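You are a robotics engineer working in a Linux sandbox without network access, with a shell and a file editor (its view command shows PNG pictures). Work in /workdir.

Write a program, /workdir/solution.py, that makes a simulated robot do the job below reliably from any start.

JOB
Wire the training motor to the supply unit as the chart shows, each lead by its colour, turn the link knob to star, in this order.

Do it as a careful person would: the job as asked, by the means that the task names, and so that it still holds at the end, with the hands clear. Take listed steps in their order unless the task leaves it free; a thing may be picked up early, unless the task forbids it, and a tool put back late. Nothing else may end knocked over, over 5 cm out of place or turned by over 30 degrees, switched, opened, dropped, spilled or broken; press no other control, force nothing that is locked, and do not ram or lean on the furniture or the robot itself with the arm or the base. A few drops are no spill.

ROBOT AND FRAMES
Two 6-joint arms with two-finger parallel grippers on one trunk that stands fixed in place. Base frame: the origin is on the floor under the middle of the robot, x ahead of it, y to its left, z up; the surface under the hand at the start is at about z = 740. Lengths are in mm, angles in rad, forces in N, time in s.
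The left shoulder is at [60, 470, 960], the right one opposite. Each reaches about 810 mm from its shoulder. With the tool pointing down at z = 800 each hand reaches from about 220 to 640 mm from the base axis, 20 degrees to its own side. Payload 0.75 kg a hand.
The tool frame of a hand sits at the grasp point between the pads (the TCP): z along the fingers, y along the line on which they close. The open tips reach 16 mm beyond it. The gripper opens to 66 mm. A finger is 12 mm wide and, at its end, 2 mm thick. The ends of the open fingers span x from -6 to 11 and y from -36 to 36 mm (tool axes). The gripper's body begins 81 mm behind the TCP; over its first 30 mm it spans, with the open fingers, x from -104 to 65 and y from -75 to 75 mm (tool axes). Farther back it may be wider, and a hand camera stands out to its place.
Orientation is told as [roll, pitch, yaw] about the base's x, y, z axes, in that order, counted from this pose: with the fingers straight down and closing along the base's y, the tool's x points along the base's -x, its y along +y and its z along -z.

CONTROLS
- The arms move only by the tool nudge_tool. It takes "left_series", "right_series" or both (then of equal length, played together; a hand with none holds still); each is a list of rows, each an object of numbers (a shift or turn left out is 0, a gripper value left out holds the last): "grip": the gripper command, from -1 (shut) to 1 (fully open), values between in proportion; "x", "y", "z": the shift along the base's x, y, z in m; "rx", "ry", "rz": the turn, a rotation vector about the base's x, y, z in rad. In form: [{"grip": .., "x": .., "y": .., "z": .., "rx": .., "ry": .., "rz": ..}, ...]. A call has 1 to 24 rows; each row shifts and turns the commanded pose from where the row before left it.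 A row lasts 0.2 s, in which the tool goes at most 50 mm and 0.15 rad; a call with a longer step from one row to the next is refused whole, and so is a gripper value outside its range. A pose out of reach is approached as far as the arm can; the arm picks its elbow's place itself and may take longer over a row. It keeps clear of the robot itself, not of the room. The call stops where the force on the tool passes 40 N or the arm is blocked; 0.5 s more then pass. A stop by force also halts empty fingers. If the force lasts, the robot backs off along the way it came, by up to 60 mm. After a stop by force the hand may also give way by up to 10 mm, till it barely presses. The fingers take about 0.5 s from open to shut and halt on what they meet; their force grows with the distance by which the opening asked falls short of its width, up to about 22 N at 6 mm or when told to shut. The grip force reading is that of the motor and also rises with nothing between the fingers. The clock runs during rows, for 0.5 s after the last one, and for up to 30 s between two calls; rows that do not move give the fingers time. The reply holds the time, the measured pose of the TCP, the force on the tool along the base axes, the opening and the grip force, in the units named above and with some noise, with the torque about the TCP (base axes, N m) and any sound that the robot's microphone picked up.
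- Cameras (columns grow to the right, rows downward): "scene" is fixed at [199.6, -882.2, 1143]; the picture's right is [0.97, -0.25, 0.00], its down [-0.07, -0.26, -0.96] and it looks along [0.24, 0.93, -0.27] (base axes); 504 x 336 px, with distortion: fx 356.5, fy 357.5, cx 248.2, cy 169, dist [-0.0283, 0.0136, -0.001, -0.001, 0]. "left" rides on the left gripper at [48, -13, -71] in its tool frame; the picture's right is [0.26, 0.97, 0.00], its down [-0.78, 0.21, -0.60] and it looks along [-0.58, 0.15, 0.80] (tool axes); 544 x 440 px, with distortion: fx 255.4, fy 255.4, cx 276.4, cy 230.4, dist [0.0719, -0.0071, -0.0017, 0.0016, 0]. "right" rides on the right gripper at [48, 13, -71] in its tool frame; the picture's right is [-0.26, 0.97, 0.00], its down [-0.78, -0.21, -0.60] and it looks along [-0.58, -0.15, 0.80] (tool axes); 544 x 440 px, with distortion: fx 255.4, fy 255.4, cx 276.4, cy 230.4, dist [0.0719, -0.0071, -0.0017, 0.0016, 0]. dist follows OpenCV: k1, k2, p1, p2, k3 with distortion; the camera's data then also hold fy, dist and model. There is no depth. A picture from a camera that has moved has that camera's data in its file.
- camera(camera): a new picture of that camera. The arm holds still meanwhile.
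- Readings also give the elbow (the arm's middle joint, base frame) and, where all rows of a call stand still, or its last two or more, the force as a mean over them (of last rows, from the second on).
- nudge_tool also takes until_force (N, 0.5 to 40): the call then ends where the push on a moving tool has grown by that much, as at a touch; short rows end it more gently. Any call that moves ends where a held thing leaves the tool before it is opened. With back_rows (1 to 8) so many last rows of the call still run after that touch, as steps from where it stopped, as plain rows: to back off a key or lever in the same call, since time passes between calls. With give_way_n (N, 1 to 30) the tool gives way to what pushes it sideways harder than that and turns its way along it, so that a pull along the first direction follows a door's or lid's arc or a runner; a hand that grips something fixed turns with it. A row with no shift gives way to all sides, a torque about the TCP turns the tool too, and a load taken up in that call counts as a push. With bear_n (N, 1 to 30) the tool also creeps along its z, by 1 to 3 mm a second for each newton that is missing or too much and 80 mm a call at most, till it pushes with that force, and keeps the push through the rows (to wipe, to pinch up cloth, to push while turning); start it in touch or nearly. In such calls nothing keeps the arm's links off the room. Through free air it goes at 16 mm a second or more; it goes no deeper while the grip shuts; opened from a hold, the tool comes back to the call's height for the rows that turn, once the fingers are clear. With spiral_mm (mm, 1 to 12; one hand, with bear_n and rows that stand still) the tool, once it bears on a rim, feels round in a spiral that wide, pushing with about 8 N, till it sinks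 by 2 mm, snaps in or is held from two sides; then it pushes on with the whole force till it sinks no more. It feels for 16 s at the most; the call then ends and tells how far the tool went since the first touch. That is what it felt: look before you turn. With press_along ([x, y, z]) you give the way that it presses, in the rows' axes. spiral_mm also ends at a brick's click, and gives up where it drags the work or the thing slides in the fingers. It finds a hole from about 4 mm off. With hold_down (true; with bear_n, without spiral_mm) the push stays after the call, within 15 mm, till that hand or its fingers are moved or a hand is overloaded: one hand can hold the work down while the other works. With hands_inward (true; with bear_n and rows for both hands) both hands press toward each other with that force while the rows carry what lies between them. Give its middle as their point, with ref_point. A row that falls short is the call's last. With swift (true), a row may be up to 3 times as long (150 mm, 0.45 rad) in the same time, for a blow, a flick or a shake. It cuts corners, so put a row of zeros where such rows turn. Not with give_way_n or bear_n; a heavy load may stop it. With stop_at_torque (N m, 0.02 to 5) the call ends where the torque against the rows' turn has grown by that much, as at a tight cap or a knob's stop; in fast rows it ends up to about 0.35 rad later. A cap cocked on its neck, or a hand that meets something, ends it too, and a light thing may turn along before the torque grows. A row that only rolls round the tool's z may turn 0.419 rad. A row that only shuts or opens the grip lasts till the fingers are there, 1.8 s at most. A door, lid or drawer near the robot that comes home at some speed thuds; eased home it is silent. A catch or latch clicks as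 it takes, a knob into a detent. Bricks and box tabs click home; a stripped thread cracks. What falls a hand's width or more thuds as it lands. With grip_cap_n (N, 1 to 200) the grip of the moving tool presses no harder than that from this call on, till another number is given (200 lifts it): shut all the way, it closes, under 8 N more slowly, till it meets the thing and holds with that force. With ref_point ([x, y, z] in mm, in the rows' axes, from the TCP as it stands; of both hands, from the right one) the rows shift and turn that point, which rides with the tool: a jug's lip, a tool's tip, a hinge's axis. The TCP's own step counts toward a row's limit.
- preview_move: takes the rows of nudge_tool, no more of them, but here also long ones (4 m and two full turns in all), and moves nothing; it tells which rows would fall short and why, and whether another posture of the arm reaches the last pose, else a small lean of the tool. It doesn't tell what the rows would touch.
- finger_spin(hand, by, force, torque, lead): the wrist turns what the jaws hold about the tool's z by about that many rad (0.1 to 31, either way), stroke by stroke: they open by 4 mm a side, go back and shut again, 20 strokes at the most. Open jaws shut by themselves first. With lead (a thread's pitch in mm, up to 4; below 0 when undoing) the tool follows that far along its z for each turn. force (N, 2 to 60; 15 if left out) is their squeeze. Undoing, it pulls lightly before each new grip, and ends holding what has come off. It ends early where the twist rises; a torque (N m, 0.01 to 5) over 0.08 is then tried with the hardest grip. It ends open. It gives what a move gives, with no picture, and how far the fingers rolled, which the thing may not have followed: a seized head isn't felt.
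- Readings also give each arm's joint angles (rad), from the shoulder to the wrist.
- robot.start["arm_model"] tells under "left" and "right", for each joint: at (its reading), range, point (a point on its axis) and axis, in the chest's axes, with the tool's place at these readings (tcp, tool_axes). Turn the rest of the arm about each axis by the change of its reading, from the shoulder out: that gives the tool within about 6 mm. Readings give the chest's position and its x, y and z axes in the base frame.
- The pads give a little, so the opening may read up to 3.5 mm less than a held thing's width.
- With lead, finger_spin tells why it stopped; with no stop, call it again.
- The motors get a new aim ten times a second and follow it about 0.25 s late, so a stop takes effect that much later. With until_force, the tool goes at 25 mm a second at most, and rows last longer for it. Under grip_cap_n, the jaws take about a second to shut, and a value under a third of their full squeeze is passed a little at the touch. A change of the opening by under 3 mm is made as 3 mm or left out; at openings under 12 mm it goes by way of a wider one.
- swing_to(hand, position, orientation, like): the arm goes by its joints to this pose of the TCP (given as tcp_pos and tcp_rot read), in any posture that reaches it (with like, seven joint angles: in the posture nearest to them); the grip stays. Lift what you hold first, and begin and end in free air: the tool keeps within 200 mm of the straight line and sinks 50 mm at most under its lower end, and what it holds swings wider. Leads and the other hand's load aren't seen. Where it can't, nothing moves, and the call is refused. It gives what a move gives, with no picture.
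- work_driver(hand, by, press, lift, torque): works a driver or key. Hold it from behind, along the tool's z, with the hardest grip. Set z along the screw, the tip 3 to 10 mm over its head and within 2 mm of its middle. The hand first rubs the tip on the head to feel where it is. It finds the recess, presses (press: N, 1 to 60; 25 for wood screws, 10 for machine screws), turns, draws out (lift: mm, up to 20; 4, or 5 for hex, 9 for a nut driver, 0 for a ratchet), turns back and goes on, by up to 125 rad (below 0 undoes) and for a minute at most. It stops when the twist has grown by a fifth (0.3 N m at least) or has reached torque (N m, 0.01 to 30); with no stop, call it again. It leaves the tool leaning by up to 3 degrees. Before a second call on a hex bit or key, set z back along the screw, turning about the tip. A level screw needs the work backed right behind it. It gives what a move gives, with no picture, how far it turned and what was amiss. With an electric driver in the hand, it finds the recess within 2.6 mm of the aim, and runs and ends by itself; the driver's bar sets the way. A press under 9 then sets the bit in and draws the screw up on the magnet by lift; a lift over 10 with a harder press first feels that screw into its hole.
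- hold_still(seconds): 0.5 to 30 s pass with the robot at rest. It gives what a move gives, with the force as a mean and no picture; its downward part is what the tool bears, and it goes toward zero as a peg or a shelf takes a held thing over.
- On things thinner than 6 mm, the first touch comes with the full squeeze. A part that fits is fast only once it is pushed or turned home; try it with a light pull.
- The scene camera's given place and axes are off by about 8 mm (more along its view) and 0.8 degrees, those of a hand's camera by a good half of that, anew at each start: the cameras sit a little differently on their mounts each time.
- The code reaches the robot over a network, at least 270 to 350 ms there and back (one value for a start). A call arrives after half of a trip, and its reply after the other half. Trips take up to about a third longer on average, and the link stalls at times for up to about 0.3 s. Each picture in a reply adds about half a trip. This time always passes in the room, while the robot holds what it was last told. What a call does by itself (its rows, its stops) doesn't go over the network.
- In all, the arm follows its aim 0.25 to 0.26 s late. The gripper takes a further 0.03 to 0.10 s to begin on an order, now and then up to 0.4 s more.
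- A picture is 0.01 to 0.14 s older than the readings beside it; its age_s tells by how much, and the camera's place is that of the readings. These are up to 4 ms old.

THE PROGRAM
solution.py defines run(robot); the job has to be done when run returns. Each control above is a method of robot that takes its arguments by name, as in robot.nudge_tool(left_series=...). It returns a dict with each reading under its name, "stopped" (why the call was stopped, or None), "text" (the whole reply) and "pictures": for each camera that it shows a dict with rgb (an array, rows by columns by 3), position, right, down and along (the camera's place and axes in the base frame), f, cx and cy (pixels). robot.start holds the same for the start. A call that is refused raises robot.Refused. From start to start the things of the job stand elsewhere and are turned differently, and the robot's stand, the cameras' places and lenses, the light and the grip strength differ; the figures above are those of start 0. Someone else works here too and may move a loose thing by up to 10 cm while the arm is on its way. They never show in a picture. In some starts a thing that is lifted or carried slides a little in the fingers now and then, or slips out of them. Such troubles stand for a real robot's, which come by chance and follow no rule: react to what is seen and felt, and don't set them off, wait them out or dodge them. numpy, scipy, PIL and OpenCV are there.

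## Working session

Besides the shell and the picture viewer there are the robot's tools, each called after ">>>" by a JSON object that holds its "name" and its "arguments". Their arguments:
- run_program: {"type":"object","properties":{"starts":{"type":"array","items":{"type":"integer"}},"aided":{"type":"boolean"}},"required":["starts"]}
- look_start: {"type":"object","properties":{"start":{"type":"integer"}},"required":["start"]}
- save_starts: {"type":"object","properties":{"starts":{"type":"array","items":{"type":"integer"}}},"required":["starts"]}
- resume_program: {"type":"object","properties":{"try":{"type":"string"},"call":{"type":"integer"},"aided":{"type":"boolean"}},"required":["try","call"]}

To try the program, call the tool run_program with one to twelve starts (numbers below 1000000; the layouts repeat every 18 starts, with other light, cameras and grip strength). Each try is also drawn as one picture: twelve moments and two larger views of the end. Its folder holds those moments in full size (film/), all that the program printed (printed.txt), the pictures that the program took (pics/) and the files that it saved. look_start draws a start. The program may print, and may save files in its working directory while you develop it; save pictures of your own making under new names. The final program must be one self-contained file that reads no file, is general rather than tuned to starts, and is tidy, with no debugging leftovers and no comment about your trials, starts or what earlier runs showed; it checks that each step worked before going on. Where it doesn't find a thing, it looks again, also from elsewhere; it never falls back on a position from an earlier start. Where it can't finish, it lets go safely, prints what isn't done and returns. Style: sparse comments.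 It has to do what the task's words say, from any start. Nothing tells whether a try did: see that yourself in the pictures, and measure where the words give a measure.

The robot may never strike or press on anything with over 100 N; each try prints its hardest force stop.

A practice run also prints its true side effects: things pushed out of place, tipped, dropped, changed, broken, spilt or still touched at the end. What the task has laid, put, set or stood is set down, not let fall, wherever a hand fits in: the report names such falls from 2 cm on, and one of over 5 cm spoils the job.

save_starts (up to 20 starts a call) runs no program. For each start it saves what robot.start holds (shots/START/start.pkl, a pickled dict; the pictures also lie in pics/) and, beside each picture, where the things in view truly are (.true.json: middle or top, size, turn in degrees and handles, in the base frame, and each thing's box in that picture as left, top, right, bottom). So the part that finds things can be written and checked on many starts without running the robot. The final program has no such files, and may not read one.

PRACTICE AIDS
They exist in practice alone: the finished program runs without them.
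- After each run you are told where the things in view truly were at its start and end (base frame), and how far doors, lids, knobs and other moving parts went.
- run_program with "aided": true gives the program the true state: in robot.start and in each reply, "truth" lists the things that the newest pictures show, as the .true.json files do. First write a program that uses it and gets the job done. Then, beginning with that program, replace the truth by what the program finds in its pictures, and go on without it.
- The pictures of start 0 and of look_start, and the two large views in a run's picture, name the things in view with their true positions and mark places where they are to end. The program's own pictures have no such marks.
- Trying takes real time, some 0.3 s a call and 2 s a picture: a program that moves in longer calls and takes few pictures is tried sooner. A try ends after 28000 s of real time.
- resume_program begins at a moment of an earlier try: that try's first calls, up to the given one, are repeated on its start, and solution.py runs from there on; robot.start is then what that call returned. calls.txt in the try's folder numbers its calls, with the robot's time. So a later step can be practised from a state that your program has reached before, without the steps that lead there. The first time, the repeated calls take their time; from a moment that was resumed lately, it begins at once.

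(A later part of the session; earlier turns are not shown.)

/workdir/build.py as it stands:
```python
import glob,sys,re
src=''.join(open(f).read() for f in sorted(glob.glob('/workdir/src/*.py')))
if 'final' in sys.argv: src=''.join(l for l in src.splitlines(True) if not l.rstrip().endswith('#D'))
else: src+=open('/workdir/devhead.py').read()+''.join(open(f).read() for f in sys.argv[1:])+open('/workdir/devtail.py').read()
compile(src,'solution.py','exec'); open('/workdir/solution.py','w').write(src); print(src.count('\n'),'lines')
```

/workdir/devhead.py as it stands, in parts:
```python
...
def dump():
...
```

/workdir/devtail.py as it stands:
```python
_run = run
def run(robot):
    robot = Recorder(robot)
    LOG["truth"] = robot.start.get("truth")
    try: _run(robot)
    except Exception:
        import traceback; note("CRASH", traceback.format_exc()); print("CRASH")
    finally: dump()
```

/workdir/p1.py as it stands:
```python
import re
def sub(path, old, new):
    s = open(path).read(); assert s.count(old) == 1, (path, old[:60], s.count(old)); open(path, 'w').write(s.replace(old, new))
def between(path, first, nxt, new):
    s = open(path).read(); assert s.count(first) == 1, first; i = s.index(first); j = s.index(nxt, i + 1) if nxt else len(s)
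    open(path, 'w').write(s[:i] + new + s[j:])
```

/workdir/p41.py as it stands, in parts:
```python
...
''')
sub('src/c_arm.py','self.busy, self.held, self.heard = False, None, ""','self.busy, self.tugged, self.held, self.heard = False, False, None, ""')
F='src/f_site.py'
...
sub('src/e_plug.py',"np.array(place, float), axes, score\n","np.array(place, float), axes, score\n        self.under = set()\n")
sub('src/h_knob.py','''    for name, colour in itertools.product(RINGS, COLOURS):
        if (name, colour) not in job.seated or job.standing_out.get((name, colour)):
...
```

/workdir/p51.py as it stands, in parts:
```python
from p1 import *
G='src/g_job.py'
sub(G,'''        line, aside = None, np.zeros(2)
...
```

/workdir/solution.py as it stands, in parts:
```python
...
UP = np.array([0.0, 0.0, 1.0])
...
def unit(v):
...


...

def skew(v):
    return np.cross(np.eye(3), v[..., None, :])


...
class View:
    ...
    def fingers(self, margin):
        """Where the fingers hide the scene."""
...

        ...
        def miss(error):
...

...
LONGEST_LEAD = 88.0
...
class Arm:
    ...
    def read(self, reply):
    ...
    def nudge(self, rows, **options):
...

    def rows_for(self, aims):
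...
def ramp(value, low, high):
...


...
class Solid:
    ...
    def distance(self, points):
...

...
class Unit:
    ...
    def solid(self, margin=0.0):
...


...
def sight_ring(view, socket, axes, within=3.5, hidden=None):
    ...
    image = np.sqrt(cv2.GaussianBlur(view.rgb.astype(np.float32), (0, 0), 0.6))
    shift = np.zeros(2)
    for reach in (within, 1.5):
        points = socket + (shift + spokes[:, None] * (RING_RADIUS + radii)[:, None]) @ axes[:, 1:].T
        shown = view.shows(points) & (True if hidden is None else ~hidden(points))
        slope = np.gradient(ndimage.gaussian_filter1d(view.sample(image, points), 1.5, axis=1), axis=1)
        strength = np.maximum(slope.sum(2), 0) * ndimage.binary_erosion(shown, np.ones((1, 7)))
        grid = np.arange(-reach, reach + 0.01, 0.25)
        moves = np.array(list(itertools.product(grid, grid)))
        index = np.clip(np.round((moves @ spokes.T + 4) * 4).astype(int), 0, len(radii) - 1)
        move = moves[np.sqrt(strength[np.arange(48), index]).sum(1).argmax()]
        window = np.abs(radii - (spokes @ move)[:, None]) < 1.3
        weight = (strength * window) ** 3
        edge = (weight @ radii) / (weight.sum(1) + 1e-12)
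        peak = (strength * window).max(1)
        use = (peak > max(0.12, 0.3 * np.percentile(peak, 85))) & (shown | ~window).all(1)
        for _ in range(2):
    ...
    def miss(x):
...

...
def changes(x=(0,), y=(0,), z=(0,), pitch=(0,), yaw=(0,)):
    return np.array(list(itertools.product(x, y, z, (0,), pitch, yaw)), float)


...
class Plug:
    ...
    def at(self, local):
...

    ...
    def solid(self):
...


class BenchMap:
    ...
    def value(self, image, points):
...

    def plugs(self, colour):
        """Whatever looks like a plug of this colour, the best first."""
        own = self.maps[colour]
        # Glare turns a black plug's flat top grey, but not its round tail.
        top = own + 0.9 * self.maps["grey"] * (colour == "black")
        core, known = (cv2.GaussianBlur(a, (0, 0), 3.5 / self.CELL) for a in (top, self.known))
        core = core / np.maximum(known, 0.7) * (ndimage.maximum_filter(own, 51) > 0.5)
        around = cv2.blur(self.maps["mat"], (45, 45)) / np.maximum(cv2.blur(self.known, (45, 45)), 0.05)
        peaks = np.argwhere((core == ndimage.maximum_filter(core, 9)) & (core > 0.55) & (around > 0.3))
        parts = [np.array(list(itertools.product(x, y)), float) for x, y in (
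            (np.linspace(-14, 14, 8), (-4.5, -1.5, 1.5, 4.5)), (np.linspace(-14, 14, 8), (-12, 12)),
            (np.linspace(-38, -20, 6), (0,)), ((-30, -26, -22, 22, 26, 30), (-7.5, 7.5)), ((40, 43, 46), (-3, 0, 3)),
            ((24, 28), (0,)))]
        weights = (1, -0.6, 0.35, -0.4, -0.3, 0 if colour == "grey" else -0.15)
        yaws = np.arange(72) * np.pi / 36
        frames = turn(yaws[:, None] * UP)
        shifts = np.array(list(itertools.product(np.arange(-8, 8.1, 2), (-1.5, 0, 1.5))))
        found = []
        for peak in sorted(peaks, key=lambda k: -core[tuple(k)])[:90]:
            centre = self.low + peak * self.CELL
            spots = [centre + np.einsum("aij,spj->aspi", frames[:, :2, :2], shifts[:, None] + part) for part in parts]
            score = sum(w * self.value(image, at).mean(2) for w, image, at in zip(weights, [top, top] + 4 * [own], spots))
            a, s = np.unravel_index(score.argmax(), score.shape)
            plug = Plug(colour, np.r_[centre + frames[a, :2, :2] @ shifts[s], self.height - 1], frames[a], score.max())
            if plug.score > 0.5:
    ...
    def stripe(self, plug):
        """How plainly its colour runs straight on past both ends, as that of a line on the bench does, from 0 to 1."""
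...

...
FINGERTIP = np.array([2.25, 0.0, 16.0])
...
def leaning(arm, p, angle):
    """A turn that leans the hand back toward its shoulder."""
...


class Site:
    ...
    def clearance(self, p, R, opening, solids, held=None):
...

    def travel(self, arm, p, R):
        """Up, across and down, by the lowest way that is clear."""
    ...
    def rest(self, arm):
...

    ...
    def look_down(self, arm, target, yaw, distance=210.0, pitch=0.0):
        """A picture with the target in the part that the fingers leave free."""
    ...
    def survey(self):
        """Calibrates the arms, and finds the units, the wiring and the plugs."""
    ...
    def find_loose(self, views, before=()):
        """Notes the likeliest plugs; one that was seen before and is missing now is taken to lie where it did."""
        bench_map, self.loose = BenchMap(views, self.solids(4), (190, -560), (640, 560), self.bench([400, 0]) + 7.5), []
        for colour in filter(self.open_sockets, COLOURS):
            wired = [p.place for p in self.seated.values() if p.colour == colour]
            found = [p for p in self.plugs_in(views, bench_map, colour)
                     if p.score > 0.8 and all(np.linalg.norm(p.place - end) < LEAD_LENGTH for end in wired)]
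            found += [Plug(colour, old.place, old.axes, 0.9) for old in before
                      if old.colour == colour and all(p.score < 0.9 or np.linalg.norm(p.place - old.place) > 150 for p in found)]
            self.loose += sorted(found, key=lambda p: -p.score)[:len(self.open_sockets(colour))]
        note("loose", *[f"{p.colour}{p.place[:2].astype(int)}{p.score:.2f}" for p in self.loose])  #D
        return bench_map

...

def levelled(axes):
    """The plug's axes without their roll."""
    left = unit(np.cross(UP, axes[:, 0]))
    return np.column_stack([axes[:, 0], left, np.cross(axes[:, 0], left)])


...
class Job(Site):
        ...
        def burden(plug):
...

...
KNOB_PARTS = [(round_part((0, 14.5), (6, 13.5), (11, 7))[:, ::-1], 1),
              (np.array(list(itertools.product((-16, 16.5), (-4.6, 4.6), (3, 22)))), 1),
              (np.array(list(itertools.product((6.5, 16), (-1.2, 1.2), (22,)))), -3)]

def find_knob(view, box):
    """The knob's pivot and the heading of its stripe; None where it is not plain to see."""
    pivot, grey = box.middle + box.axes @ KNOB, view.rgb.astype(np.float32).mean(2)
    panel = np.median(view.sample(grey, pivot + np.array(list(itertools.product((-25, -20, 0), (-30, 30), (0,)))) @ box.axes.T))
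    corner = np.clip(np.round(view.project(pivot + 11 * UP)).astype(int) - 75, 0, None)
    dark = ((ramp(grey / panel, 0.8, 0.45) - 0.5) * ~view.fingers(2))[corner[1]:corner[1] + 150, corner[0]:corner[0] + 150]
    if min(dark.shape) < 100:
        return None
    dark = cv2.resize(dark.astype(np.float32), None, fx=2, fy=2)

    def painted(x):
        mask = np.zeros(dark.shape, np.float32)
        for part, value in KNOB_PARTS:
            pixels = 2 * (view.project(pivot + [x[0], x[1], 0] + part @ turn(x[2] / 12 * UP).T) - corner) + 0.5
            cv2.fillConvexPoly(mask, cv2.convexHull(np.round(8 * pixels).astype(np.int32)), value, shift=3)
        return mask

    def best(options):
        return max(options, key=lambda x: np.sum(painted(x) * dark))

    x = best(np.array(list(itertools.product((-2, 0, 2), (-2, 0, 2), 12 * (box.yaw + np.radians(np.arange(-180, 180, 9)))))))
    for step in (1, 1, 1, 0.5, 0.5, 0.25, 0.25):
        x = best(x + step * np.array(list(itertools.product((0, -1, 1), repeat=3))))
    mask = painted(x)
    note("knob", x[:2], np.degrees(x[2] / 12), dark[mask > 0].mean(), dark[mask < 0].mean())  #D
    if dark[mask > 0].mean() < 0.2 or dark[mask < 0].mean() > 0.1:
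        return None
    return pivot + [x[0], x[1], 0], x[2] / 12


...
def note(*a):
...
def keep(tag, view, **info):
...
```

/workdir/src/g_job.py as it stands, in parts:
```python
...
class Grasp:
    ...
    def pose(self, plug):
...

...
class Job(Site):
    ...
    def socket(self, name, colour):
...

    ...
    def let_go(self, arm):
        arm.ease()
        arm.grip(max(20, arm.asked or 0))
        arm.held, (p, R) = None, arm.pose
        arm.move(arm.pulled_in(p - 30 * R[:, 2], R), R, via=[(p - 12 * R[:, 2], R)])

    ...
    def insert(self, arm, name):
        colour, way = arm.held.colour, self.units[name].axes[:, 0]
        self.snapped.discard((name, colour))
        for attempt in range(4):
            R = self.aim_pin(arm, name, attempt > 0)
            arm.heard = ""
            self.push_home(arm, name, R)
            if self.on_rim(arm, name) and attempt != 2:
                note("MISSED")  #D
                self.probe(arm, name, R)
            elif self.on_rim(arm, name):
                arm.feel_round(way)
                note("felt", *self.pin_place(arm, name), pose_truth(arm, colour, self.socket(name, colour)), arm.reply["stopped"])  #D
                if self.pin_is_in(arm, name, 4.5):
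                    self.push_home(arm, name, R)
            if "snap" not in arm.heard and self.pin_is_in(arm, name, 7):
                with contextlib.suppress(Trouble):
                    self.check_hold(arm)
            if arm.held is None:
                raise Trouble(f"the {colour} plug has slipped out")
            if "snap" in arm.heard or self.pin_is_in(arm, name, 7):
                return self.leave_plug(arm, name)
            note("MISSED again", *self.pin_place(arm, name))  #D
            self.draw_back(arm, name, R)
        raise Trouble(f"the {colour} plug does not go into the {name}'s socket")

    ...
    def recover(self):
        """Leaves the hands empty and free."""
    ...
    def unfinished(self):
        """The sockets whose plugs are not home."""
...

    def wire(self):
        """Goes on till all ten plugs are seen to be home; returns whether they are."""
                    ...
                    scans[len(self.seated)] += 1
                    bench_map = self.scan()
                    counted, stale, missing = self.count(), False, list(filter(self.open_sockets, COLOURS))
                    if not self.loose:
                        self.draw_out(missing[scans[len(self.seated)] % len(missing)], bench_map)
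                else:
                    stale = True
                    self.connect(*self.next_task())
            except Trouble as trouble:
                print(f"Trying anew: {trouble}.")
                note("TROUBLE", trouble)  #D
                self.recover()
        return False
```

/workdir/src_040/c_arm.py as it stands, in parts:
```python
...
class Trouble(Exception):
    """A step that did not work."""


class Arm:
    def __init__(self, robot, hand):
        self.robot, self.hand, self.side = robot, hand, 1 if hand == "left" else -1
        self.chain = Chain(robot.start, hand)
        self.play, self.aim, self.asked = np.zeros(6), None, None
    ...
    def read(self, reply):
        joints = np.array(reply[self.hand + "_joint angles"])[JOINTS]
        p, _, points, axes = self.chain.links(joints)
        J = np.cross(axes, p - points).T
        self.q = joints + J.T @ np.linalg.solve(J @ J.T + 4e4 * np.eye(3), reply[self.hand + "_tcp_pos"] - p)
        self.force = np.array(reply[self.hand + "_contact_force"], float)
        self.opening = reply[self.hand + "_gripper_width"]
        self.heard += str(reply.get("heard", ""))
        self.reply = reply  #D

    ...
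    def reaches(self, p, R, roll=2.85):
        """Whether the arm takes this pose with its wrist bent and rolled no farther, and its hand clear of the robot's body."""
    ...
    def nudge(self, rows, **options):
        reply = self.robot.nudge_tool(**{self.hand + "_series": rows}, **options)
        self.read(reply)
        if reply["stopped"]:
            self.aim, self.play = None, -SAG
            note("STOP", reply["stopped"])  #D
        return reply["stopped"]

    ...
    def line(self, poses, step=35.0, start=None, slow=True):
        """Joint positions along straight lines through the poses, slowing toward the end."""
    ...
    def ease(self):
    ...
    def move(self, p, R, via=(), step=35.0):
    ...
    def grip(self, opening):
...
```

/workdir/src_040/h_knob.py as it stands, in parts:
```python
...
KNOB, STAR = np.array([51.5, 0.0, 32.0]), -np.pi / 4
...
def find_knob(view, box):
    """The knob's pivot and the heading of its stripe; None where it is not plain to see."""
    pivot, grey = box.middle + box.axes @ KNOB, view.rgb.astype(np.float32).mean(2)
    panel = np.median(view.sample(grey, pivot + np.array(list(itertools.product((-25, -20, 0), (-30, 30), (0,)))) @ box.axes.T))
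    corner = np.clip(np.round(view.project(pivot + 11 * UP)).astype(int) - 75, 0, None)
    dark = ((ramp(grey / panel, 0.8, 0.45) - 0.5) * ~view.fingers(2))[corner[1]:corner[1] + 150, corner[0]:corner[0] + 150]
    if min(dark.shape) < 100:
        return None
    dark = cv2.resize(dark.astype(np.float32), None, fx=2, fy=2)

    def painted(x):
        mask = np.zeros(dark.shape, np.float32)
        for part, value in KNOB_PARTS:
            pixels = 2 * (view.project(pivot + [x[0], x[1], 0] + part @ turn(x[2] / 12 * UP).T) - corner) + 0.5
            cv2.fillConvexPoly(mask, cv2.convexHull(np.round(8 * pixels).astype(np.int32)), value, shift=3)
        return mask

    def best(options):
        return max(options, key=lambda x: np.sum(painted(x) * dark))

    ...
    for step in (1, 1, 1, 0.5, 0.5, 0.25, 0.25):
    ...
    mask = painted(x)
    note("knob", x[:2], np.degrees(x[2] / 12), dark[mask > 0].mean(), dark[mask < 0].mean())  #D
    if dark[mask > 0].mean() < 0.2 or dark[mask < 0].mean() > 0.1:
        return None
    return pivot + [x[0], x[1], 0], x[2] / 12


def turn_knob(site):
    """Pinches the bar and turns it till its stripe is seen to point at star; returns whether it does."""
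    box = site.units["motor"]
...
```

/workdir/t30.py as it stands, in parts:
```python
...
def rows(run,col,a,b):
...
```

```bash
cd /workdir && cat > p52.py <<'EOF'
from p1 import *
C='src/c_arm.py'; G='src/g_job.py'; H='src/h_knob.py'
sub(C,'''    """A step that did not work."""

''','''    """A step that did not work."""


# A fit to a poor picture may fail with one of the last three.
FAILURES = (Trouble, ValueError, IndexError, cv2.error)

''')
sub(C,'''        reply = self.robot.nudge_tool(**{self.hand + "_series": rows}, **options)
''','''        try:
            reply = self.robot.nudge_tool(**{self.hand + "_series": rows}, **options)
        except self.robot.Refused as refusal:
            raise Trouble(f"the {self.hand} arm refused a move ({refusal})") from refusal
''')
sub(G,'''            except Trouble as trouble:
                print(f"Trying anew: {trouble}.")
                note("TROUBLE", trouble)  #D
''','''            except FAILURES as failure:
                print(f"Trying anew: {failure}.")
                note("TROUBLE", repr(failure))  #D
''')
sub(G,'''            arm.ease()
            if arm.opening < 2:
                arm.held = None
''','''            with contextlib.suppress(Trouble):
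                arm.ease()
            if arm.opening < 2:
                arm.held = None
''')
between(H,'def turn_knob(site):',None,'''def twist_bar(site, arm, pivot, start, end):
    """Pinches the knob's bar and turns it from one heading to the other."""
    for lean in np.radians(np.arange(0, 46, 2)):
        down, poses = leaning(arm, pivot, lean) @ -UP, []
        for angle in np.linspace(start, end, 7):
            across = unit(np.cross([np.cos(angle), np.sin(angle), 0], down))
            R = np.column_stack([np.cross(across, down), across, down])
            poses.append((pivot + 14.5 * UP - R @ FINGERTIP, R))
        if all(arm.reaches(p, R) for p, R in poses):
            break
    p, R = poses[0]
    arm.grip(22)
    site.travel(arm, p - 26 * down, R)
    try:
        for back in (12, 5, 0):
            arm.move(p - back * down, R)
        arm.grip(0)
        note("  pinch", np.degrees(lean), arm.pose[0] - p, arm.opening, arm.force)  #D
        if 6 < arm.opening < 14:
            arm.move(*poses[-1], via=poses[1:-1])
        note("  turned", arm.pose[0] - poses[-1][0], arm.opening, arm.force, arm.reply[arm.hand + "_moment"], arm.heard, [t["now"] for t in arm.reply.get("truth", []) if "now" in t])  #D
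    finally:
        site.let_go(arm)


def turn_knob(site):
    """Turns the knob till its stripe is seen to point at star; returns whether it does."""
    box = site.units["motor"]
    top = box.middle + box.axes @ KNOB + 22 * UP
    arm, goal = min(site.arms, key=lambda arm: np.linalg.norm(arm.chain.points[1] - top)), box.yaw + STAR
    for attempt in range(7):
        try:
            view = site.look_down(arm, top, box.yaw + (0, 0.3, -0.3)[attempt % 3], 150)
            keep("knob", view)  #D
            pivot, pointing = find_knob(view, box)
            if abs(pointing - goal) < np.radians(7):
                return True
            if attempt < 6:
                twist_bar(site, arm, pivot, pointing, goal + np.sign(goal - pointing) * np.radians(3 + 2 * attempt))
        except FAILURES as failure:
            print(f"Trying anew: {failure}.")
    return False


def run(robot):
    job, starred = Job(robot), False
    try:
        job.survey()
        starred = job.wire() and turn_knob(job)
    except FAILURES as failure:
        print(f"Stopped: {failure}.")
    job.recover()
    for arm in job.arms:
        try:
            if arm.busy:
                job.rest(arm)
        except Trouble as trouble:
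            print(f"The {arm.hand} hand is not back at rest: {trouble}.")
    for name, colour in job.unfinished():
        print(f"Not done: the {colour} lead is not home in the {name}'s socket.")
    print("Done: the motor is wired and the knob is at star." if starred else "Not done: the knob is not at star.")
''')
sub(H,'''    """The knob's pivot and the heading of its stripe; None where it is not plain to see."""''','''    """The knob's pivot and the heading of its stripe."""''')
sub(H,'''    if min(dark.shape) < 100:
        return None
''','''    if min(dark.shape) < 100:
        raise Trouble("the knob is not in the picture")
''')
sub(H,'''dark[mask < 0].mean() > 0.1:
        return None
''','''dark[mask < 0].mean() > 0.1:
        raise Trouble("the knob is not plain to see")
''')
EOF
python p52.py && python build.py final && (python -m pyflakes solution.py || python -m flake8 --version || true); grep -nE "note\(|keep\(|LOG|truth|#D|\.reply" solution.py; awk 'length>140' solution.py | wc -l; grep -n "#" solution.py
```

```text
1986 lines
2
19:# A finger's cross-sections: z, least and greatest x, inner and outer y beyond half the opening.
178:# Calibration: the joint readings and camera mounts are fitted to features seen from many poses.
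344:# Motion: true poses are turned into joint aims that allow for each joint's friction.
376:# A fit to a poor picture may fail with one of the last three.
511:        # An aim that leads too far is not kept between calls, so such a push is a pulse.
538:# Colours: judged against the bench mat, since each camera has its own cast and exposure.
586:# The two units: each has a row of five sockets with coloured rings on its front.
747:# The chart stands behind the supply unit. Its rows of dots run in the order of the sockets.
815:# Plugs. A plug's own axes: along its pin, to the left, up; its place is the middle of its body.
893:        # Glare turns a black plug's flat top grey, but not its round tail.
1086:# The bench: what stands and lies where, and how the hands get about on it.
1088:# Poses for the left hand, mirrored for the right: x, y, z, roll, pitch, yaw.
1233:        # A grey plug's sides may take on the mat's colour, so that only its top stands out.
1283:# The job: each plug is picked up, carried to its socket and pushed home; then the knob is turned.
1287:# Force, and the pitch and yaw in degrees by which a plug that sticks is rocked.
1391:        # Another cord that lies between the fingers would be caught too.
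1574:        # One picture tells the pitch poorly: a small change counts by half.
1602:        # Along the camera's line of sight to the tip, so that an error in its distance does no harm.
1634:            # After a stop by force the arm backs off, and may draw the plug out again.
1641:            # A hand that drifts off the hole's line loads the pin from the side, and jams it.
1655:        # The depth of the touch tells how far along the line of sight the tip really is.
1783:            # A plug that has just been handled for the first time lies on top.
1892:# The link knob on top of the motor's unit: a bar on a dome, with a white stripe toward its tip.
python3.13: No module named pyflakes
python3.13: No module named flake8
```

```bash
cd /workdir && cat > lint.py <<'EOF'
import ast,collections,builtins
src=open('solution.py').read(); T=ast.parse(src)
loads=collections.Counter(); attrl=collections.Counter(); attrs=set()
for n in ast.walk(T):
    if isinstance(n,ast.Name) and isinstance(n.ctx,ast.Load): loads[n.id]+=1
    if isinstance(n,ast.Attribute):
        if isinstance(n.ctx,ast.Load): attrl[n.attr]+=1
        else: attrs.add(n.attr)
top=set()
for n in T.body:
    if isinstance(n,(ast.FunctionDef,ast.ClassDef)): top.add(n.name)
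    elif isinstance(n,ast.Assign): top|={x.id for t in n.targets for x in ast.walk(t) if isinstance(x,ast.Name)}
    elif isinstance(n,(ast.Import,ast.ImportFrom)): top|={(a.asname or a.name) for a in n.names}
print('unused top',[t for t in top if not loads[t]])
print('unused attrs',[a for a in attrs if not attrl[a]])
for c in T.body:
    if isinstance(c,ast.ClassDef):
        for f in c.body:
            if isinstance(f,ast.FunctionDef) and not attrl[f.name] and not f.name.startswith('__'): print('unused method',c.name,f.name)
fns=[f for f in T.body if isinstance(f,ast.FunctionDef)]+[f for c in T.body if isinstance(c,ast.ClassDef) for f in c.body if isinstance(f,ast.FunctionDef)]
for f in fns:
    st={n.id for n in ast.walk(f) if isinstance(n,ast.Name) and isinstance(n.ctx,ast.Store)}|{a.arg for n in ast.walk(f) if isinstance(n,ast.arguments) for a in n.args+n.kwonlyargs+([n.kwarg] if n.kwarg else [])}|{n.name for n in ast.walk(f) if isinstance(n,(ast.FunctionDef,ast.ExceptHandler)) and n is not f and n.name}
    ld={n.id for n in ast.walk(f) if isinstance(n,ast.Name) and isinstance(n.ctx,ast.Load)}
    u=[s for s in st-ld if s not in('_','self')]
    if u: print('unused in',f.name,u)
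    m=[s for s in ld-st-top if not hasattr(builtins,s)]
    if m: print('UNDEFINED in',f.name,m)
EOF
python lint.py; awk 'length>135{print NR": "length}' solution.py
```

```text
unused top []
unused attrs ['force']
UNDEFINED in round_part ['sections']
1380: 137
1389: 136
1505: 141
1517: 137
1546: 138
1700: 144
1772: 140
1859: 137
```

```bash
cd /workdir && python - <<'EOF'
from p1 import *
sub('src/c_arm.py','''_contact_force"], float)
''','''_contact_force"], float)  #D
''')
EOF
grep -nE '.{126,}' src/*.py | grep -v '#D$' | cut -c1-190; grep -E '.{121,}' src/*.py | grep -v '#D$' | wc -l
```

```text
src/c_arm.py:87:        """Whether the arm takes this pose with its wrist bent and rolled no farther, and its hand clear of the robot's body."""
src/c_arm.py:153:        n = int(max(np.linalg.norm(p1 - p0) / 44, np.abs(goal - start).max() / 0.13, np.linalg.norm(turn_between(R0, R1)) / 0.13)) + 1
src/c_arm.py:164:        """Slides a point of the tool on with this force and attitude, each joint aimed ahead as far as its softness takes."""
src/c_arm.py:174:        return self.nudge(self.rows_for([*np.linspace(start, full, 4), *[full, full, self.aim] * bool(lead >= LONGEST_LEAD)]))
src/d_see.py:217:    local = local[(local[:, 0] > UNIT_SIZE[0] + 10) & (local[:, 0] < 400) & (np.abs(local[:, 1] - 30) < 160) & (local[:, 2] > 35)]
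src/d_see.py:241:        paper = np.dstack([ndimage.maximum_filter(ndimage.uniform_filter(c * shown, 5), 45) for c in picture.transpose(2, 0, 1)])
src/e_plug.py:128:        start, first, second = np.array(list(itertools.product(np.linspace(-0.3, 0.3, 7), *[np.linspace(-0.04, 0.04, 9)] * 2))).T
src/e_plug.py:173:        middle, beside = (spots[:, None, None] + np.einsum("aij,pj->api", frames, list(itertools.product(np.arange(-16, 17, 4), y)))
src/e_plug.py:227:        """For each outline point: edges across it of the right and of any kind, its slopes, whether it counts and is covered."""
src/e_plug.py:244:        fitting = np.where(kinds[:, None] == "pin", 0.7 * (1 - 0.8 * outer), 0.1 + 0.2 * inner + 0.7 * ramp(inner - outer, 0, 0.7))
src/e_plug.py:246:        return fitting * edge, edge * ramp(inner, 0.1, 0.5), np.einsum("kni,ni->nk", moves, normals) / 1e-3, kinds != "pin", covered
src/f_site.py:174:                if plug.score > (0.62 if guess.score else 0.9) and all(np.linalg.norm(plug.place - p.place) > 22 for p in found):
src/f_site.py:175:                    doubt = sum(0.3 for p in self.not_there if p.colour == colour and np.linalg.norm(p.place - plug.place) < 20)
src/f_site.py:188:                      if old.colour == colour and all(p.score < 0.9 or np.linalg.norm(p.place - old.place) > 150 for p in found)]
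src/g_job.py:8:PUSHES = [(5, 0, 0), (9, 0, 0), (12, 0, 0), (15, -0.7, 0), (18, -0.7, 0), (21, -0.7, 0), (22, -2.5, 0), (22, 1.5, 0), (22, -1.5, 0),
src/g_job.py:100:            poses = [(self.socket_pose(arm, name, colour, Grasp(pitch=pitch).hold(colour)), pitch) for pitch in np.radians([15, 21, 27])]
src/g_job.py:101:            costs = [(pose[0] + 120 * pitch + 60 * (arm is not self.arms[name == "motor"]), pitch) for pose, pitch in poses if pose]
src/g_job.py:109:        others = [p.solid() for c in COLOURS for p in bench_map.plugs(c) if p.score > 0.8 and np.linalg.norm(p.place - plug.place) > 10]
src/g_job.py:124:                alike = np.linalg.norm((target.at(grasp.spot) - spot)[:2]) < (2.5 if on_body else 15) and abs(grasp.roll - roll) < 0.2
src/g_job.py:221:        arm.move(back if self.clearance(back, R, arm.opening, self.solids(), held) > 4 else up, R, via=[(p - 10 * R[:, 2], R)])
src/g_job.py:224:        """Draws a plug away from a unit that it lies against, with shut fingers set down behind it; returns whether it could."""
src/g_job.py:225:        wall, solids = min((box.solid() for box in self.units.values()), key=lambda s: s.distance(plug.place)), self.solids(-3)
src/g_job.py:233:            stroke = [p + ahead * out + rise * UP for ahead, rise in ((8, 60), (8, 30), (0, 20), (0, 9), (0, 0), (30, 0), (60, 0), (60, 40))]
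src/g_job.py:247:        anchor = ([p for p in self.seated.values() if p.colour == colour] or [Plug(colour, self.socket("supply", colour), np.eye(3))])[0]
src/g_job.py:270:        ends = [(p.place, 0.7 if p in self.loose else 3) for p in (*self.loose, *self.seated.values()) if p.colour == held.colour]
src/g_job.py:277:        spots = [np.array([x, y, self.bench([x, y])]) for x in np.arange(front - 120, front - 215, -22) for y in np.arange(-350, 351, 25)]
src/g_job.py:442:        self.seated[name, colour] = Plug(colour, self.socket(name, colour) - HALF_BODY * way, np.column_stack([way, left, np.cross(way, left)]))
src/g_job.py:462:                near = [v for v in views if v.shows(home.at(BODY)).all() and abs((v.place - home.place) @ box.axes[:, 1]) < 110]
src/g_job.py:519:        return other is not plug and (-105 < ahead < 10 and abs(aside) < 65 or -180 < ahead < 10 and -25 < aside * self.inward(name) < span)
src/g_job.py:539:        """A grasp fit for the socket unless one that only shifts the plug is surer: cost, target, grasp, arm, whether it is fit."""
src/g_job.py:605:        return [key for key in self.seated if self.pushed_again[key] < (4 if self.doubtful(key) else key in self.standing_out)]
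src/g_job.py:609:        return [key for key in itertools.product(RINGS, COLOURS) if key not in self.seated or self.standing_out.get(key, 0) >= LOOSE_GAP]
src/g_job.py:621:                        self.inspect(self.arms[name == "motor"], name, sorted(COLOURS, key=lambda c: abs(self.wiring[c][name] - 2.1)))
src/h_knob.py:14:    panel = np.median(view.sample(grey, pivot + np.array(list(itertools.product((-25, -20, 0), (-30, 30), (0,)))) @ box.axes.T))
47
```

```bash
cd /workdir && cat > wrap.py <<'EOF'
import glob,ast,re
LIM=120
def options(line):
    stack=[]; q=None; out=[]
    for i,ch in enumerate(line):
        if q:
            if ch==q: q=None
            continue
        if ch in '"\'': q=ch
        elif ch in '([{': stack.append(i)
        elif ch in ')]}':
            if stack: stack.pop()
        elif ch==' ' and stack:
            rest=line[i+1:]
            kind=0 if re.match(r'(for|if) ',rest) else 1 if re.match(r'(or|and) ',rest) else 1 if line[i-1]==',' else 2 if re.match(r'[&|+] ',rest) else None
            if kind is not None and not re.search(r'for \w+,$',line[:i]):
                ind=stack[-1]+1
                if i<=LIM and ind+len(rest)<=LIM: out.append((len(stack)+0.3*kind+abs(i-85)/100,i,ind))
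    return sorted(out)
for f in sorted(glob.glob('src/*.py')):
    old=open(f).read(); new=[]
    for l in old.split('\n'):
        if len(l)>LIM and not l.endswith('#D'):
            o=[] if l.strip().startswith(('"""','#')) else options(l)
            if o:
                _,i,ind=o[0]; new+= [l[:i],' '*ind+l[i+1:]]; print(new[-2]); print(new[-1]); continue
            print('MANUAL',f,l)
        new.append(l)
    new='\n'.join(new); assert ast.dump(ast.parse(new))==ast.dump(ast.parse(old)); 
    import sys
    if 'write' in sys.argv: open(f,'w').write(new)
EOF
python wrap.py
```

```text
        rows[-1][:, 12 * k + 6:12 * k + 12] = np.array([miss(chain.error[6:] + d) - now
                                                        for d in 1e-5 * np.eye(6)]).T / 1e-5
    blocks = (((-105, -78), (-38, 22), (-75, 75)), ((-95, -66), (36, 66), (-30, 30)),
              ((-135, -83), (-110, -38), (-40, 40)))
MANUAL src/c_arm.py         """Whether the arm takes this pose with its wrist bent and rolled no farther, and its hand clear of the robot's body."""
        n = int(max(np.linalg.norm(p1 - p0) / 44, np.abs(goal - start).max() / 0.13,
                    np.linalg.norm(turn_between(R0, R1)) / 0.13)) + 1
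MANUAL src/c_arm.py         """Slides a point of the tool on with this force and attitude, each joint aimed ahead as far as its softness takes."""
        return self.nudge(self.rows_for([*np.linspace(start, full, 4),
                                         *[full, full, self.aim] * bool(lead >= LONGEST_LEAD)]))
    local = local[(local[:, 0] > UNIT_SIZE[0] + 10) & (local[:, 0] < 400)
                  & (np.abs(local[:, 1] - 30) < 160) & (local[:, 2] > 35)]
        paper = np.dstack([ndimage.maximum_filter(ndimage.uniform_filter(c * shown, 5), 45)
                           for c in picture.transpose(2, 0, 1)])
            score = sum(w * self.value(image, at).mean(2)
                        for w, image, at in zip(weights, [top, top] + 4 * [own], spots))
        start, first, second = np.array(list(itertools.product(np.linspace(-0.3, 0.3, 7),
                                                               *[np.linspace(-0.04, 0.04, 9)] * 2))).T
        return {c for c, image in self.foreign(plug.colour).items()
                if np.sum(self.value(image, line) - own > 0.45) >= 2}
        middle, beside = (spots[:, None, None]
                          + np.einsum("aij,pj->api", frames, list(itertools.product(np.arange(-16, 17, 4), y)))
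MANUAL src/e_plug.py         """For each outline point: edges across it of the right and of any kind, its slopes, whether it counts and is covered."""
        fitting = np.where(kinds[:, None] == "pin", 0.7 * (1 - 0.8 * outer),
                           0.1 + 0.2 * inner + 0.7 * ramp(inner - outer, 0, 0.7))
        return fitting * edge, edge * ramp(inner, 0.1, 0.5), np.einsum("kni,ni->nk",
                                                                       moves, normals) / 1e-3, kinds != "pin", covered
                if plug.score > (0.62 if guess.score else 0.9) and all(np.linalg.norm(plug.place - p.place) > 22
                                                                       for p in found):
                    doubt = sum(0.3 for p in self.not_there
                                if p.colour == colour and np.linalg.norm(p.place - plug.place) < 20)
                      if old.colour == colour and all(p.score < 0.9 or np.linalg.norm(p.place - old.place) > 150
                                                      for p in found)]
            views += [v for arm in sorted(self.arms, key=lambda arm: not arm.busy)
                      for v in self.look_around(arm, poses)]
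PUSHES = [(5, 0, 0), (9, 0, 0), (12, 0, 0), (15, -0.7, 0), (18, -0.7, 0), (21, -0.7, 0),
          (22, -2.5, 0), (22, 1.5, 0), (22, -1.5, 0),
            poses = [(self.socket_pose(arm, name, colour, Grasp(pitch=pitch).hold(colour)), pitch)
                     for pitch in np.radians([15, 21, 27])]
            costs = [(pose[0] + 120 * pitch + 60 * (arm is not self.arms[name == "motor"]), pitch)
                     for pose, pitch in poses if pose]
        others = [p.solid() for c in COLOURS for p in bench_map.plugs(c)
                  if p.score > 0.8 and np.linalg.norm(p.place - plug.place) > 10]
            cost += 40 * (max(0, covered - 0.13)
                          if target is plug else bench_map.value(foreign, target.at(between)).mean())
MANUAL src/g_job.py                 alike = np.linalg.norm((target.at(grasp.spot) - spot)[:2]) < (2.5 if on_body else 15) and abs(grasp.roll - roll) < 0.2
            if room > 1.5 and all(self.clearance(at, R, grasp.opening, solids) > 3
                                  for at in way_in) and arm.reaches(p, R):
        arm.move(back if self.clearance(back, R, arm.opening, self.solids(), held) > 4 else up,
                 R, via=[(p - 10 * R[:, 2], R)])
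MANUAL src/g_job.py         """Draws a plug away from a unit that it lies against, with shut fingers set down behind it; returns whether it could."""
        wall, solids = min((box.solid() for box in self.units.values()),
                           key=lambda s: s.distance(plug.place)), self.solids(-3)
            stroke = [p + ahead * out + rise * UP
                      for ahead, rise in ((8, 60), (8, 30), (0, 20), (0, 9), (0, 0), (30, 0), (60, 0), (60, 40))]
        anchor = ([p for p in self.seated.values() if p.colour == colour]
                  or [Plug(colour, self.socket("supply", colour), np.eye(3))])[0]
        stretches = [(colour, spot, angle, 0.02 * abs(run - 320)) for spot, angle, run in runs
                     if 120 < run < LEAD_LENGTH]
        options = [(*self.plan_grasp(arm, anchor, bench_map, cord_grasps(stretches, bench_map)), arm)
                   for arm in self.arms]
        ends = [(p.place, 0.7 if p in self.loose else 3) for p in (*self.loose, *self.seated.values())
                if p.colour == held.colour]
        spots = [np.array([x, y, self.bench([x, y])]) for x in np.arange(front - 120, front - 215, -22)
                 for y in np.arange(-350, 351, 25)]
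        self.seated[name, colour] = Plug(colour, self.socket(name, colour) - HALF_BODY * way,
                                         np.column_stack([way, left, np.cross(way, left)]))
                near = [v for v in views if v.shows(home.at(BODY)).all()
                        and abs((v.place - home.place) @ box.axes[:, 1]) < 110]
        return other is not plug and (-105 < ahead < 10 and abs(aside) < 65
                                      or -180 < ahead < 10 and -25 < aside * self.inward(name) < span)
MANUAL src/g_job.py             return 0.01 * outward + 25 * (not self.arms[name == "motor"].busy) + 7 * tried + 20 * covered + 22 * burden(plug)
        in_the_way = [p for p in self.loose
                      if self.covers(plug, p) and (self.unit_for(p), p.colour) not in self.moved_aside]
MANUAL src/g_job.py         """A grasp fit for the socket unless one that only shifts the plug is surer: cost, target, grasp, arm, whether it is fit."""
        return [key for key in self.seated
                if self.pushed_again[key] < (4 if self.doubtful(key) else key in self.standing_out)]
        return [key for key in itertools.product(RINGS, COLOURS)
                if key not in self.seated or self.standing_out.get(key, 0) >= LOOSE_GAP]
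                        self.inspect(self.arms[name == "motor"], name,
                                     sorted(COLOURS, key=lambda c: abs(self.wiring[c][name] - 2.1)))
    panel = np.median(view.sample(grey, pivot
                                  + np.array(list(itertools.product((-25, -20, 0), (-30, 30), (0,)))) @ box.axes.T))
    dark = ((ramp(grey / panel, 0.8, 0.45) - 0.5) * ~view.fingers(2))[corner[1]:corner[1] + 150,
                                                                      corner[0]:corner[0] + 150]
    x = best(np.array(list(itertools.product((-2, 0, 2), (-2, 0, 2),
                                             12 * (box.yaw + np.radians(np.arange(-180, 180, 9)))))))
```

```bash
cd /workdir && grep -n "list(itertools.product" src/*.py | cut -c1-170 && cat > p53.py <<'EOF'
from p1 import *
import re,glob
A,B,C,D,E,F,G,H=sorted(glob.glob('src/*.py'))
sub(A,'''def skew(v):''','''def lattice(*axes):
    return np.array(list(itertools.product(*axes)), float)


def skew(v):''')
sub(D,'np.array(list(itertools.product(grid, grid)))','lattice(grid, grid)')
sub(E,'np.array(list(itertools.product(x, y, z, (0,), pitch, yaw)), float)','lattice(x, y, z, (0,), pitch, yaw)')
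sub(E,'np.array(list(itertools.product(x, y)), float)','lattice(x, y)')
sub(E,'np.array(list(itertools.product(np.arange(-8, 8.1, 2), (-1.5, 0, 1.5))))','lattice(np.arange(-8, 8.1, 2), (-1.5, 0, 1.5))')
sub(E,'np.array(list(itertools.product(np.linspace(-0.3, 0.3, 7), *[np.linspace(-0.04, 0.04, 9)] * 2))).T','lattice(np.linspace(-0.3, 0.3, 7), *[np.linspace(-0.04, 0.04, 9)] * 2).T')
sub(E,'list(itertools.product(np.arange(-16, 17, 4), y))','lattice(np.arange(-16, 17, 4), y)')
sub(H,'np.array(list(itertools.product((-16, 16.5), (-4.6, 4.6), (3, 22))))','lattice((-16, 16.5), (-4.6, 4.6), (3, 22))')
sub(H,'np.array(list(itertools.product((6.5, 16), (-1.2, 1.2), (22,))))','lattice((6.5, 16), (-1.2, 1.2), (22,))')
sub(H,'np.array(list(itertools.product((-25, -20, 0), (-30, 30), (0,))))','lattice((-25, -20, 0), (-30, 30), (0,))')
sub(H,'np.array(list(itertools.product((-2, 0, 2), (-2, 0, 2), 12 * (box.yaw + np.radians(np.arange(-180, 180, 9))))))','lattice((-2, 0, 2), (-2, 0, 2), 12 * (box.yaw + np.radians(np.arange(-180, 180, 9))))')
sub(H,'np.array(list(itertools.product((0, -1, 1), repeat=3)))','lattice(*[(0, -1, 1)] * 3)')
sub(H,'''    dark = ((ramp(grey / panel, 0.8, 0.45) - 0.5) * ~view.fingers(2))[corner[1]:corner[1] + 150, corner[0]:corner[0] + 150]
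''','''    dark = (ramp(grey / panel, 0.8, 0.45) - 0.5) * ~view.fingers(2)
    dark = dark[corner[1]:corner[1] + 150, corner[0]:corner[0] + 150]
''')
sub(B,'''        rows[-1][:, 12 * k + 6:12 * k + 12] = np.array([miss(chain.error[6:] + d) - now for d in 1e-5 * np.eye(6)]).T / 1e-5
''','''        changed = np.array([miss(chain.error[6:] + d) - now for d in 1e-5 * np.eye(6)])
        rows[-1][:, 12 * k + 6:12 * k + 12] = changed.T / 1e-5
''')
sub(C,'Whether the arm takes this pose with its wrist bent and rolled no farther, and its hand clear of the robot\'s body.','Whether the arm takes this pose with its wrist bent, within that roll, and clear of the robot\'s body.')
sub(C,'Slides a point of the tool on with this force and attitude, each joint aimed ahead as far as its softness takes.','Slides a point of the tool on with this force and attitude; each joint is aimed ahead by its softness.')
sub(C,'''        return self.nudge(self.rows_for([*np.linspace(start, full, 4), *[full, full, self.aim] * bool(lead >= LONGEST_LEAD)]))
''','''        pulse = [] if lead < LONGEST_LEAD else [full, full, self.aim]
        return self.nudge(self.rows_for([*np.linspace(start, full, 4), *pulse]))
''')
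sub(E,'For each outline point: edges across it of the right and of any kind, its slopes, whether it counts and is covered.','Per outline point: edges across it (fitting ones, any), its slopes, whether it counts and is covered.')
sub(E,'''        return fitting * edge, edge * ramp(inner, 0.1, 0.5), np.einsum("kni,ni->nk", moves, normals) / 1e-3, kinds != "pin", covered
''','''        slopes = np.einsum("kni,ni->nk", moves, normals) / 1e-3
        return fitting * edge, edge * ramp(inner, 0.1, 0.5), slopes, kinds != "pin", covered
''')
sub(F,'''                if plug.score > (0.62 if guess.score else 0.9) and all(np.linalg.norm(plug.place - p.place) > 22 for p in found):
''','''                new = all(np.linalg.norm(plug.place - p.place) > 22 for p in found)
                if new and plug.score > (0.62 if guess.score else 0.9):
''')
sub(F,'''            found += [Plug(colour, old.place, old.axes, 0.9) for old in before
                      if old.colour == colour and all(p.score < 0.9 or np.linalg.norm(p.place - old.place) > 150 for p in found)]
''','''            found += [Plug(colour, old.place, old.axes, 0.9) for old in before if old.colour == colour
                      and all(p.score < 0.9 or np.linalg.norm(p.place - old.place) > 150 for p in found)]
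''')
between(G,'PUSHES = [','\n\n\ndef levelled','''PUSHES = [(5, 0, 0), (9, 0, 0), (12, 0, 0), (15, -0.7, 0), (18, -0.7, 0), (21, -0.7, 0), (22, -2.5, 0), (22, 1.5, 0),
          (22, -1.5, 0), (23, -1, 1.5), (23, -1, -1.5), (23, 3, 0), (24, 0, 0), (25, -3.5, 0), (28, -1, 0)]''')
sub(G,'''            cost += 40 * (max(0, covered - 0.13) if target is plug else bench_map.value(foreign, target.at(between)).mean())
''','''            caught = max(0, covered - 0.13) if target is plug else bench_map.value(foreign, target.at(between)).mean()
            cost += 40 * caught
''')
sub(G,'''                alike = np.linalg.norm((target.at(grasp.spot) - spot)[:2]) < (2.5 if on_body else 15) and abs(grasp.roll - roll) < 0.2
''','''                apart = np.linalg.norm((target.at(grasp.spot) - spot)[:2])
                alike = apart < (2.5 if on_body else 15) and abs(grasp.roll - roll) < 0.2
''')
sub(G,'''            if room > 1.5 and all(self.clearance(at, R, grasp.opening, solids) > 3 for at in way_in) and arm.reaches(p, R):
''','''            clear = room > 1.5 and all(self.clearance(at, R, grasp.opening, solids) > 3 for at in way_in)
            if clear and arm.reaches(p, R):
''')
sub(G,'''        arm.move(back if self.clearance(back, R, arm.opening, self.solids(), held) > 4 else up, R, via=[(p - 10 * R[:, 2], R)])
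''','''        clear = self.clearance(back, R, arm.opening, self.solids(), held) > 4
        arm.move(back if clear else up, R, via=[(p - 10 * R[:, 2], R)])
''')
sub(G,'Draws a plug away from a unit that it lies against, with shut fingers set down behind it; returns whether it could.','Draws a plug away from a unit with shut fingers set down behind it; returns whether it could.')
sub(G,'''        wall, solids = min((box.solid() for box in self.units.values()), key=lambda s: s.distance(plug.place)), self.solids(-3)
''','''        wall = min((box.solid() for box in self.units.values()), key=lambda s: s.distance(plug.place))
        solids = self.solids(-3)
''')
sub(G,'''            return 0.01 * outward + 25 * (not self.arms[name == "motor"].busy) + 7 * tried + 20 * covered + 22 * burden(plug)
''','''            idle = not self.arms[name == "motor"].busy
            return 0.01 * outward + 25 * idle + 7 * tried + 20 * covered + 22 * burden(plug)
''')
sub(G,'A grasp fit for the socket unless one that only shifts the plug is surer: cost, target, grasp, arm, whether it is fit.','A grasp fit for the socket, or a surer one that only shifts the plug: cost, target, grasp, arm, fitness.')
EOF
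python p53.py && python wrap.py write | grep MANUAL; python build.py final && python lint.py; awk 'length>120' solution.py | wc -l
```

```text
src/d_see.py:169:        moves = np.array(list(itertools.product(grid, grid)))
src/e_plug.py:22:    return np.array(list(itertools.product(x, y, z, (0,), pitch, yaw)), float)
src/e_plug.py:87:        parts = [np.array(list(itertools.product(x, y)), float) for x, y in (
src/e_plug.py:94:        shifts = np.array(list(itertools.product(np.arange(-8, 8.1, 2), (-1.5, 0, 1.5))))
src/e_plug.py:128:        start, first, second = np.array(list(itertools.product(np.linspace(-0.3, 0.3, 7), *[np.linspace(-0.04, 0.04, 9)] * 2))).T
src/e_plug.py:173:        middle, beside = (spots[:, None, None] + np.einsum("aij,pj->api", frames, list(itertools.product(np.arange(-16, 17, 4), y)))
src/h_knob.py:7:              (np.array(list(itertools.product((-16, 16.5), (-4.6, 4.6), (3, 22)))), 1),
src/h_knob.py:8:              (np.array(list(itertools.product((6.5, 16), (-1.2, 1.2), (22,)))), -3)]
src/h_knob.py:14:    panel = np.median(view.sample(grey, pivot + np.array(list(itertools.product((-25, -20, 0), (-30, 30), (0,)))) @ box.axes.T))
src/h_knob.py:31:    x = best(np.array(list(itertools.product((-2, 0, 2), (-2, 0, 2), 12 * (box.yaw + np.radians(np.arange(-180, 180, 9)))))))
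src/h_knob.py:33:        x = best(x + step * np.array(list(itertools.product((0, -1, 1), repeat=3))))
2025 lines
unused top []
unused attrs []
UNDEFINED in lattice ['axes']
UNDEFINED in round_part ['sections']
0
```

```bash
cd /workdir && python build.py && df -h /workdir | tail -1 && du -sh runs
```

```text
2149 lines
/dev/vda        252G   11G   72G  13% /
8.3G	runs
```

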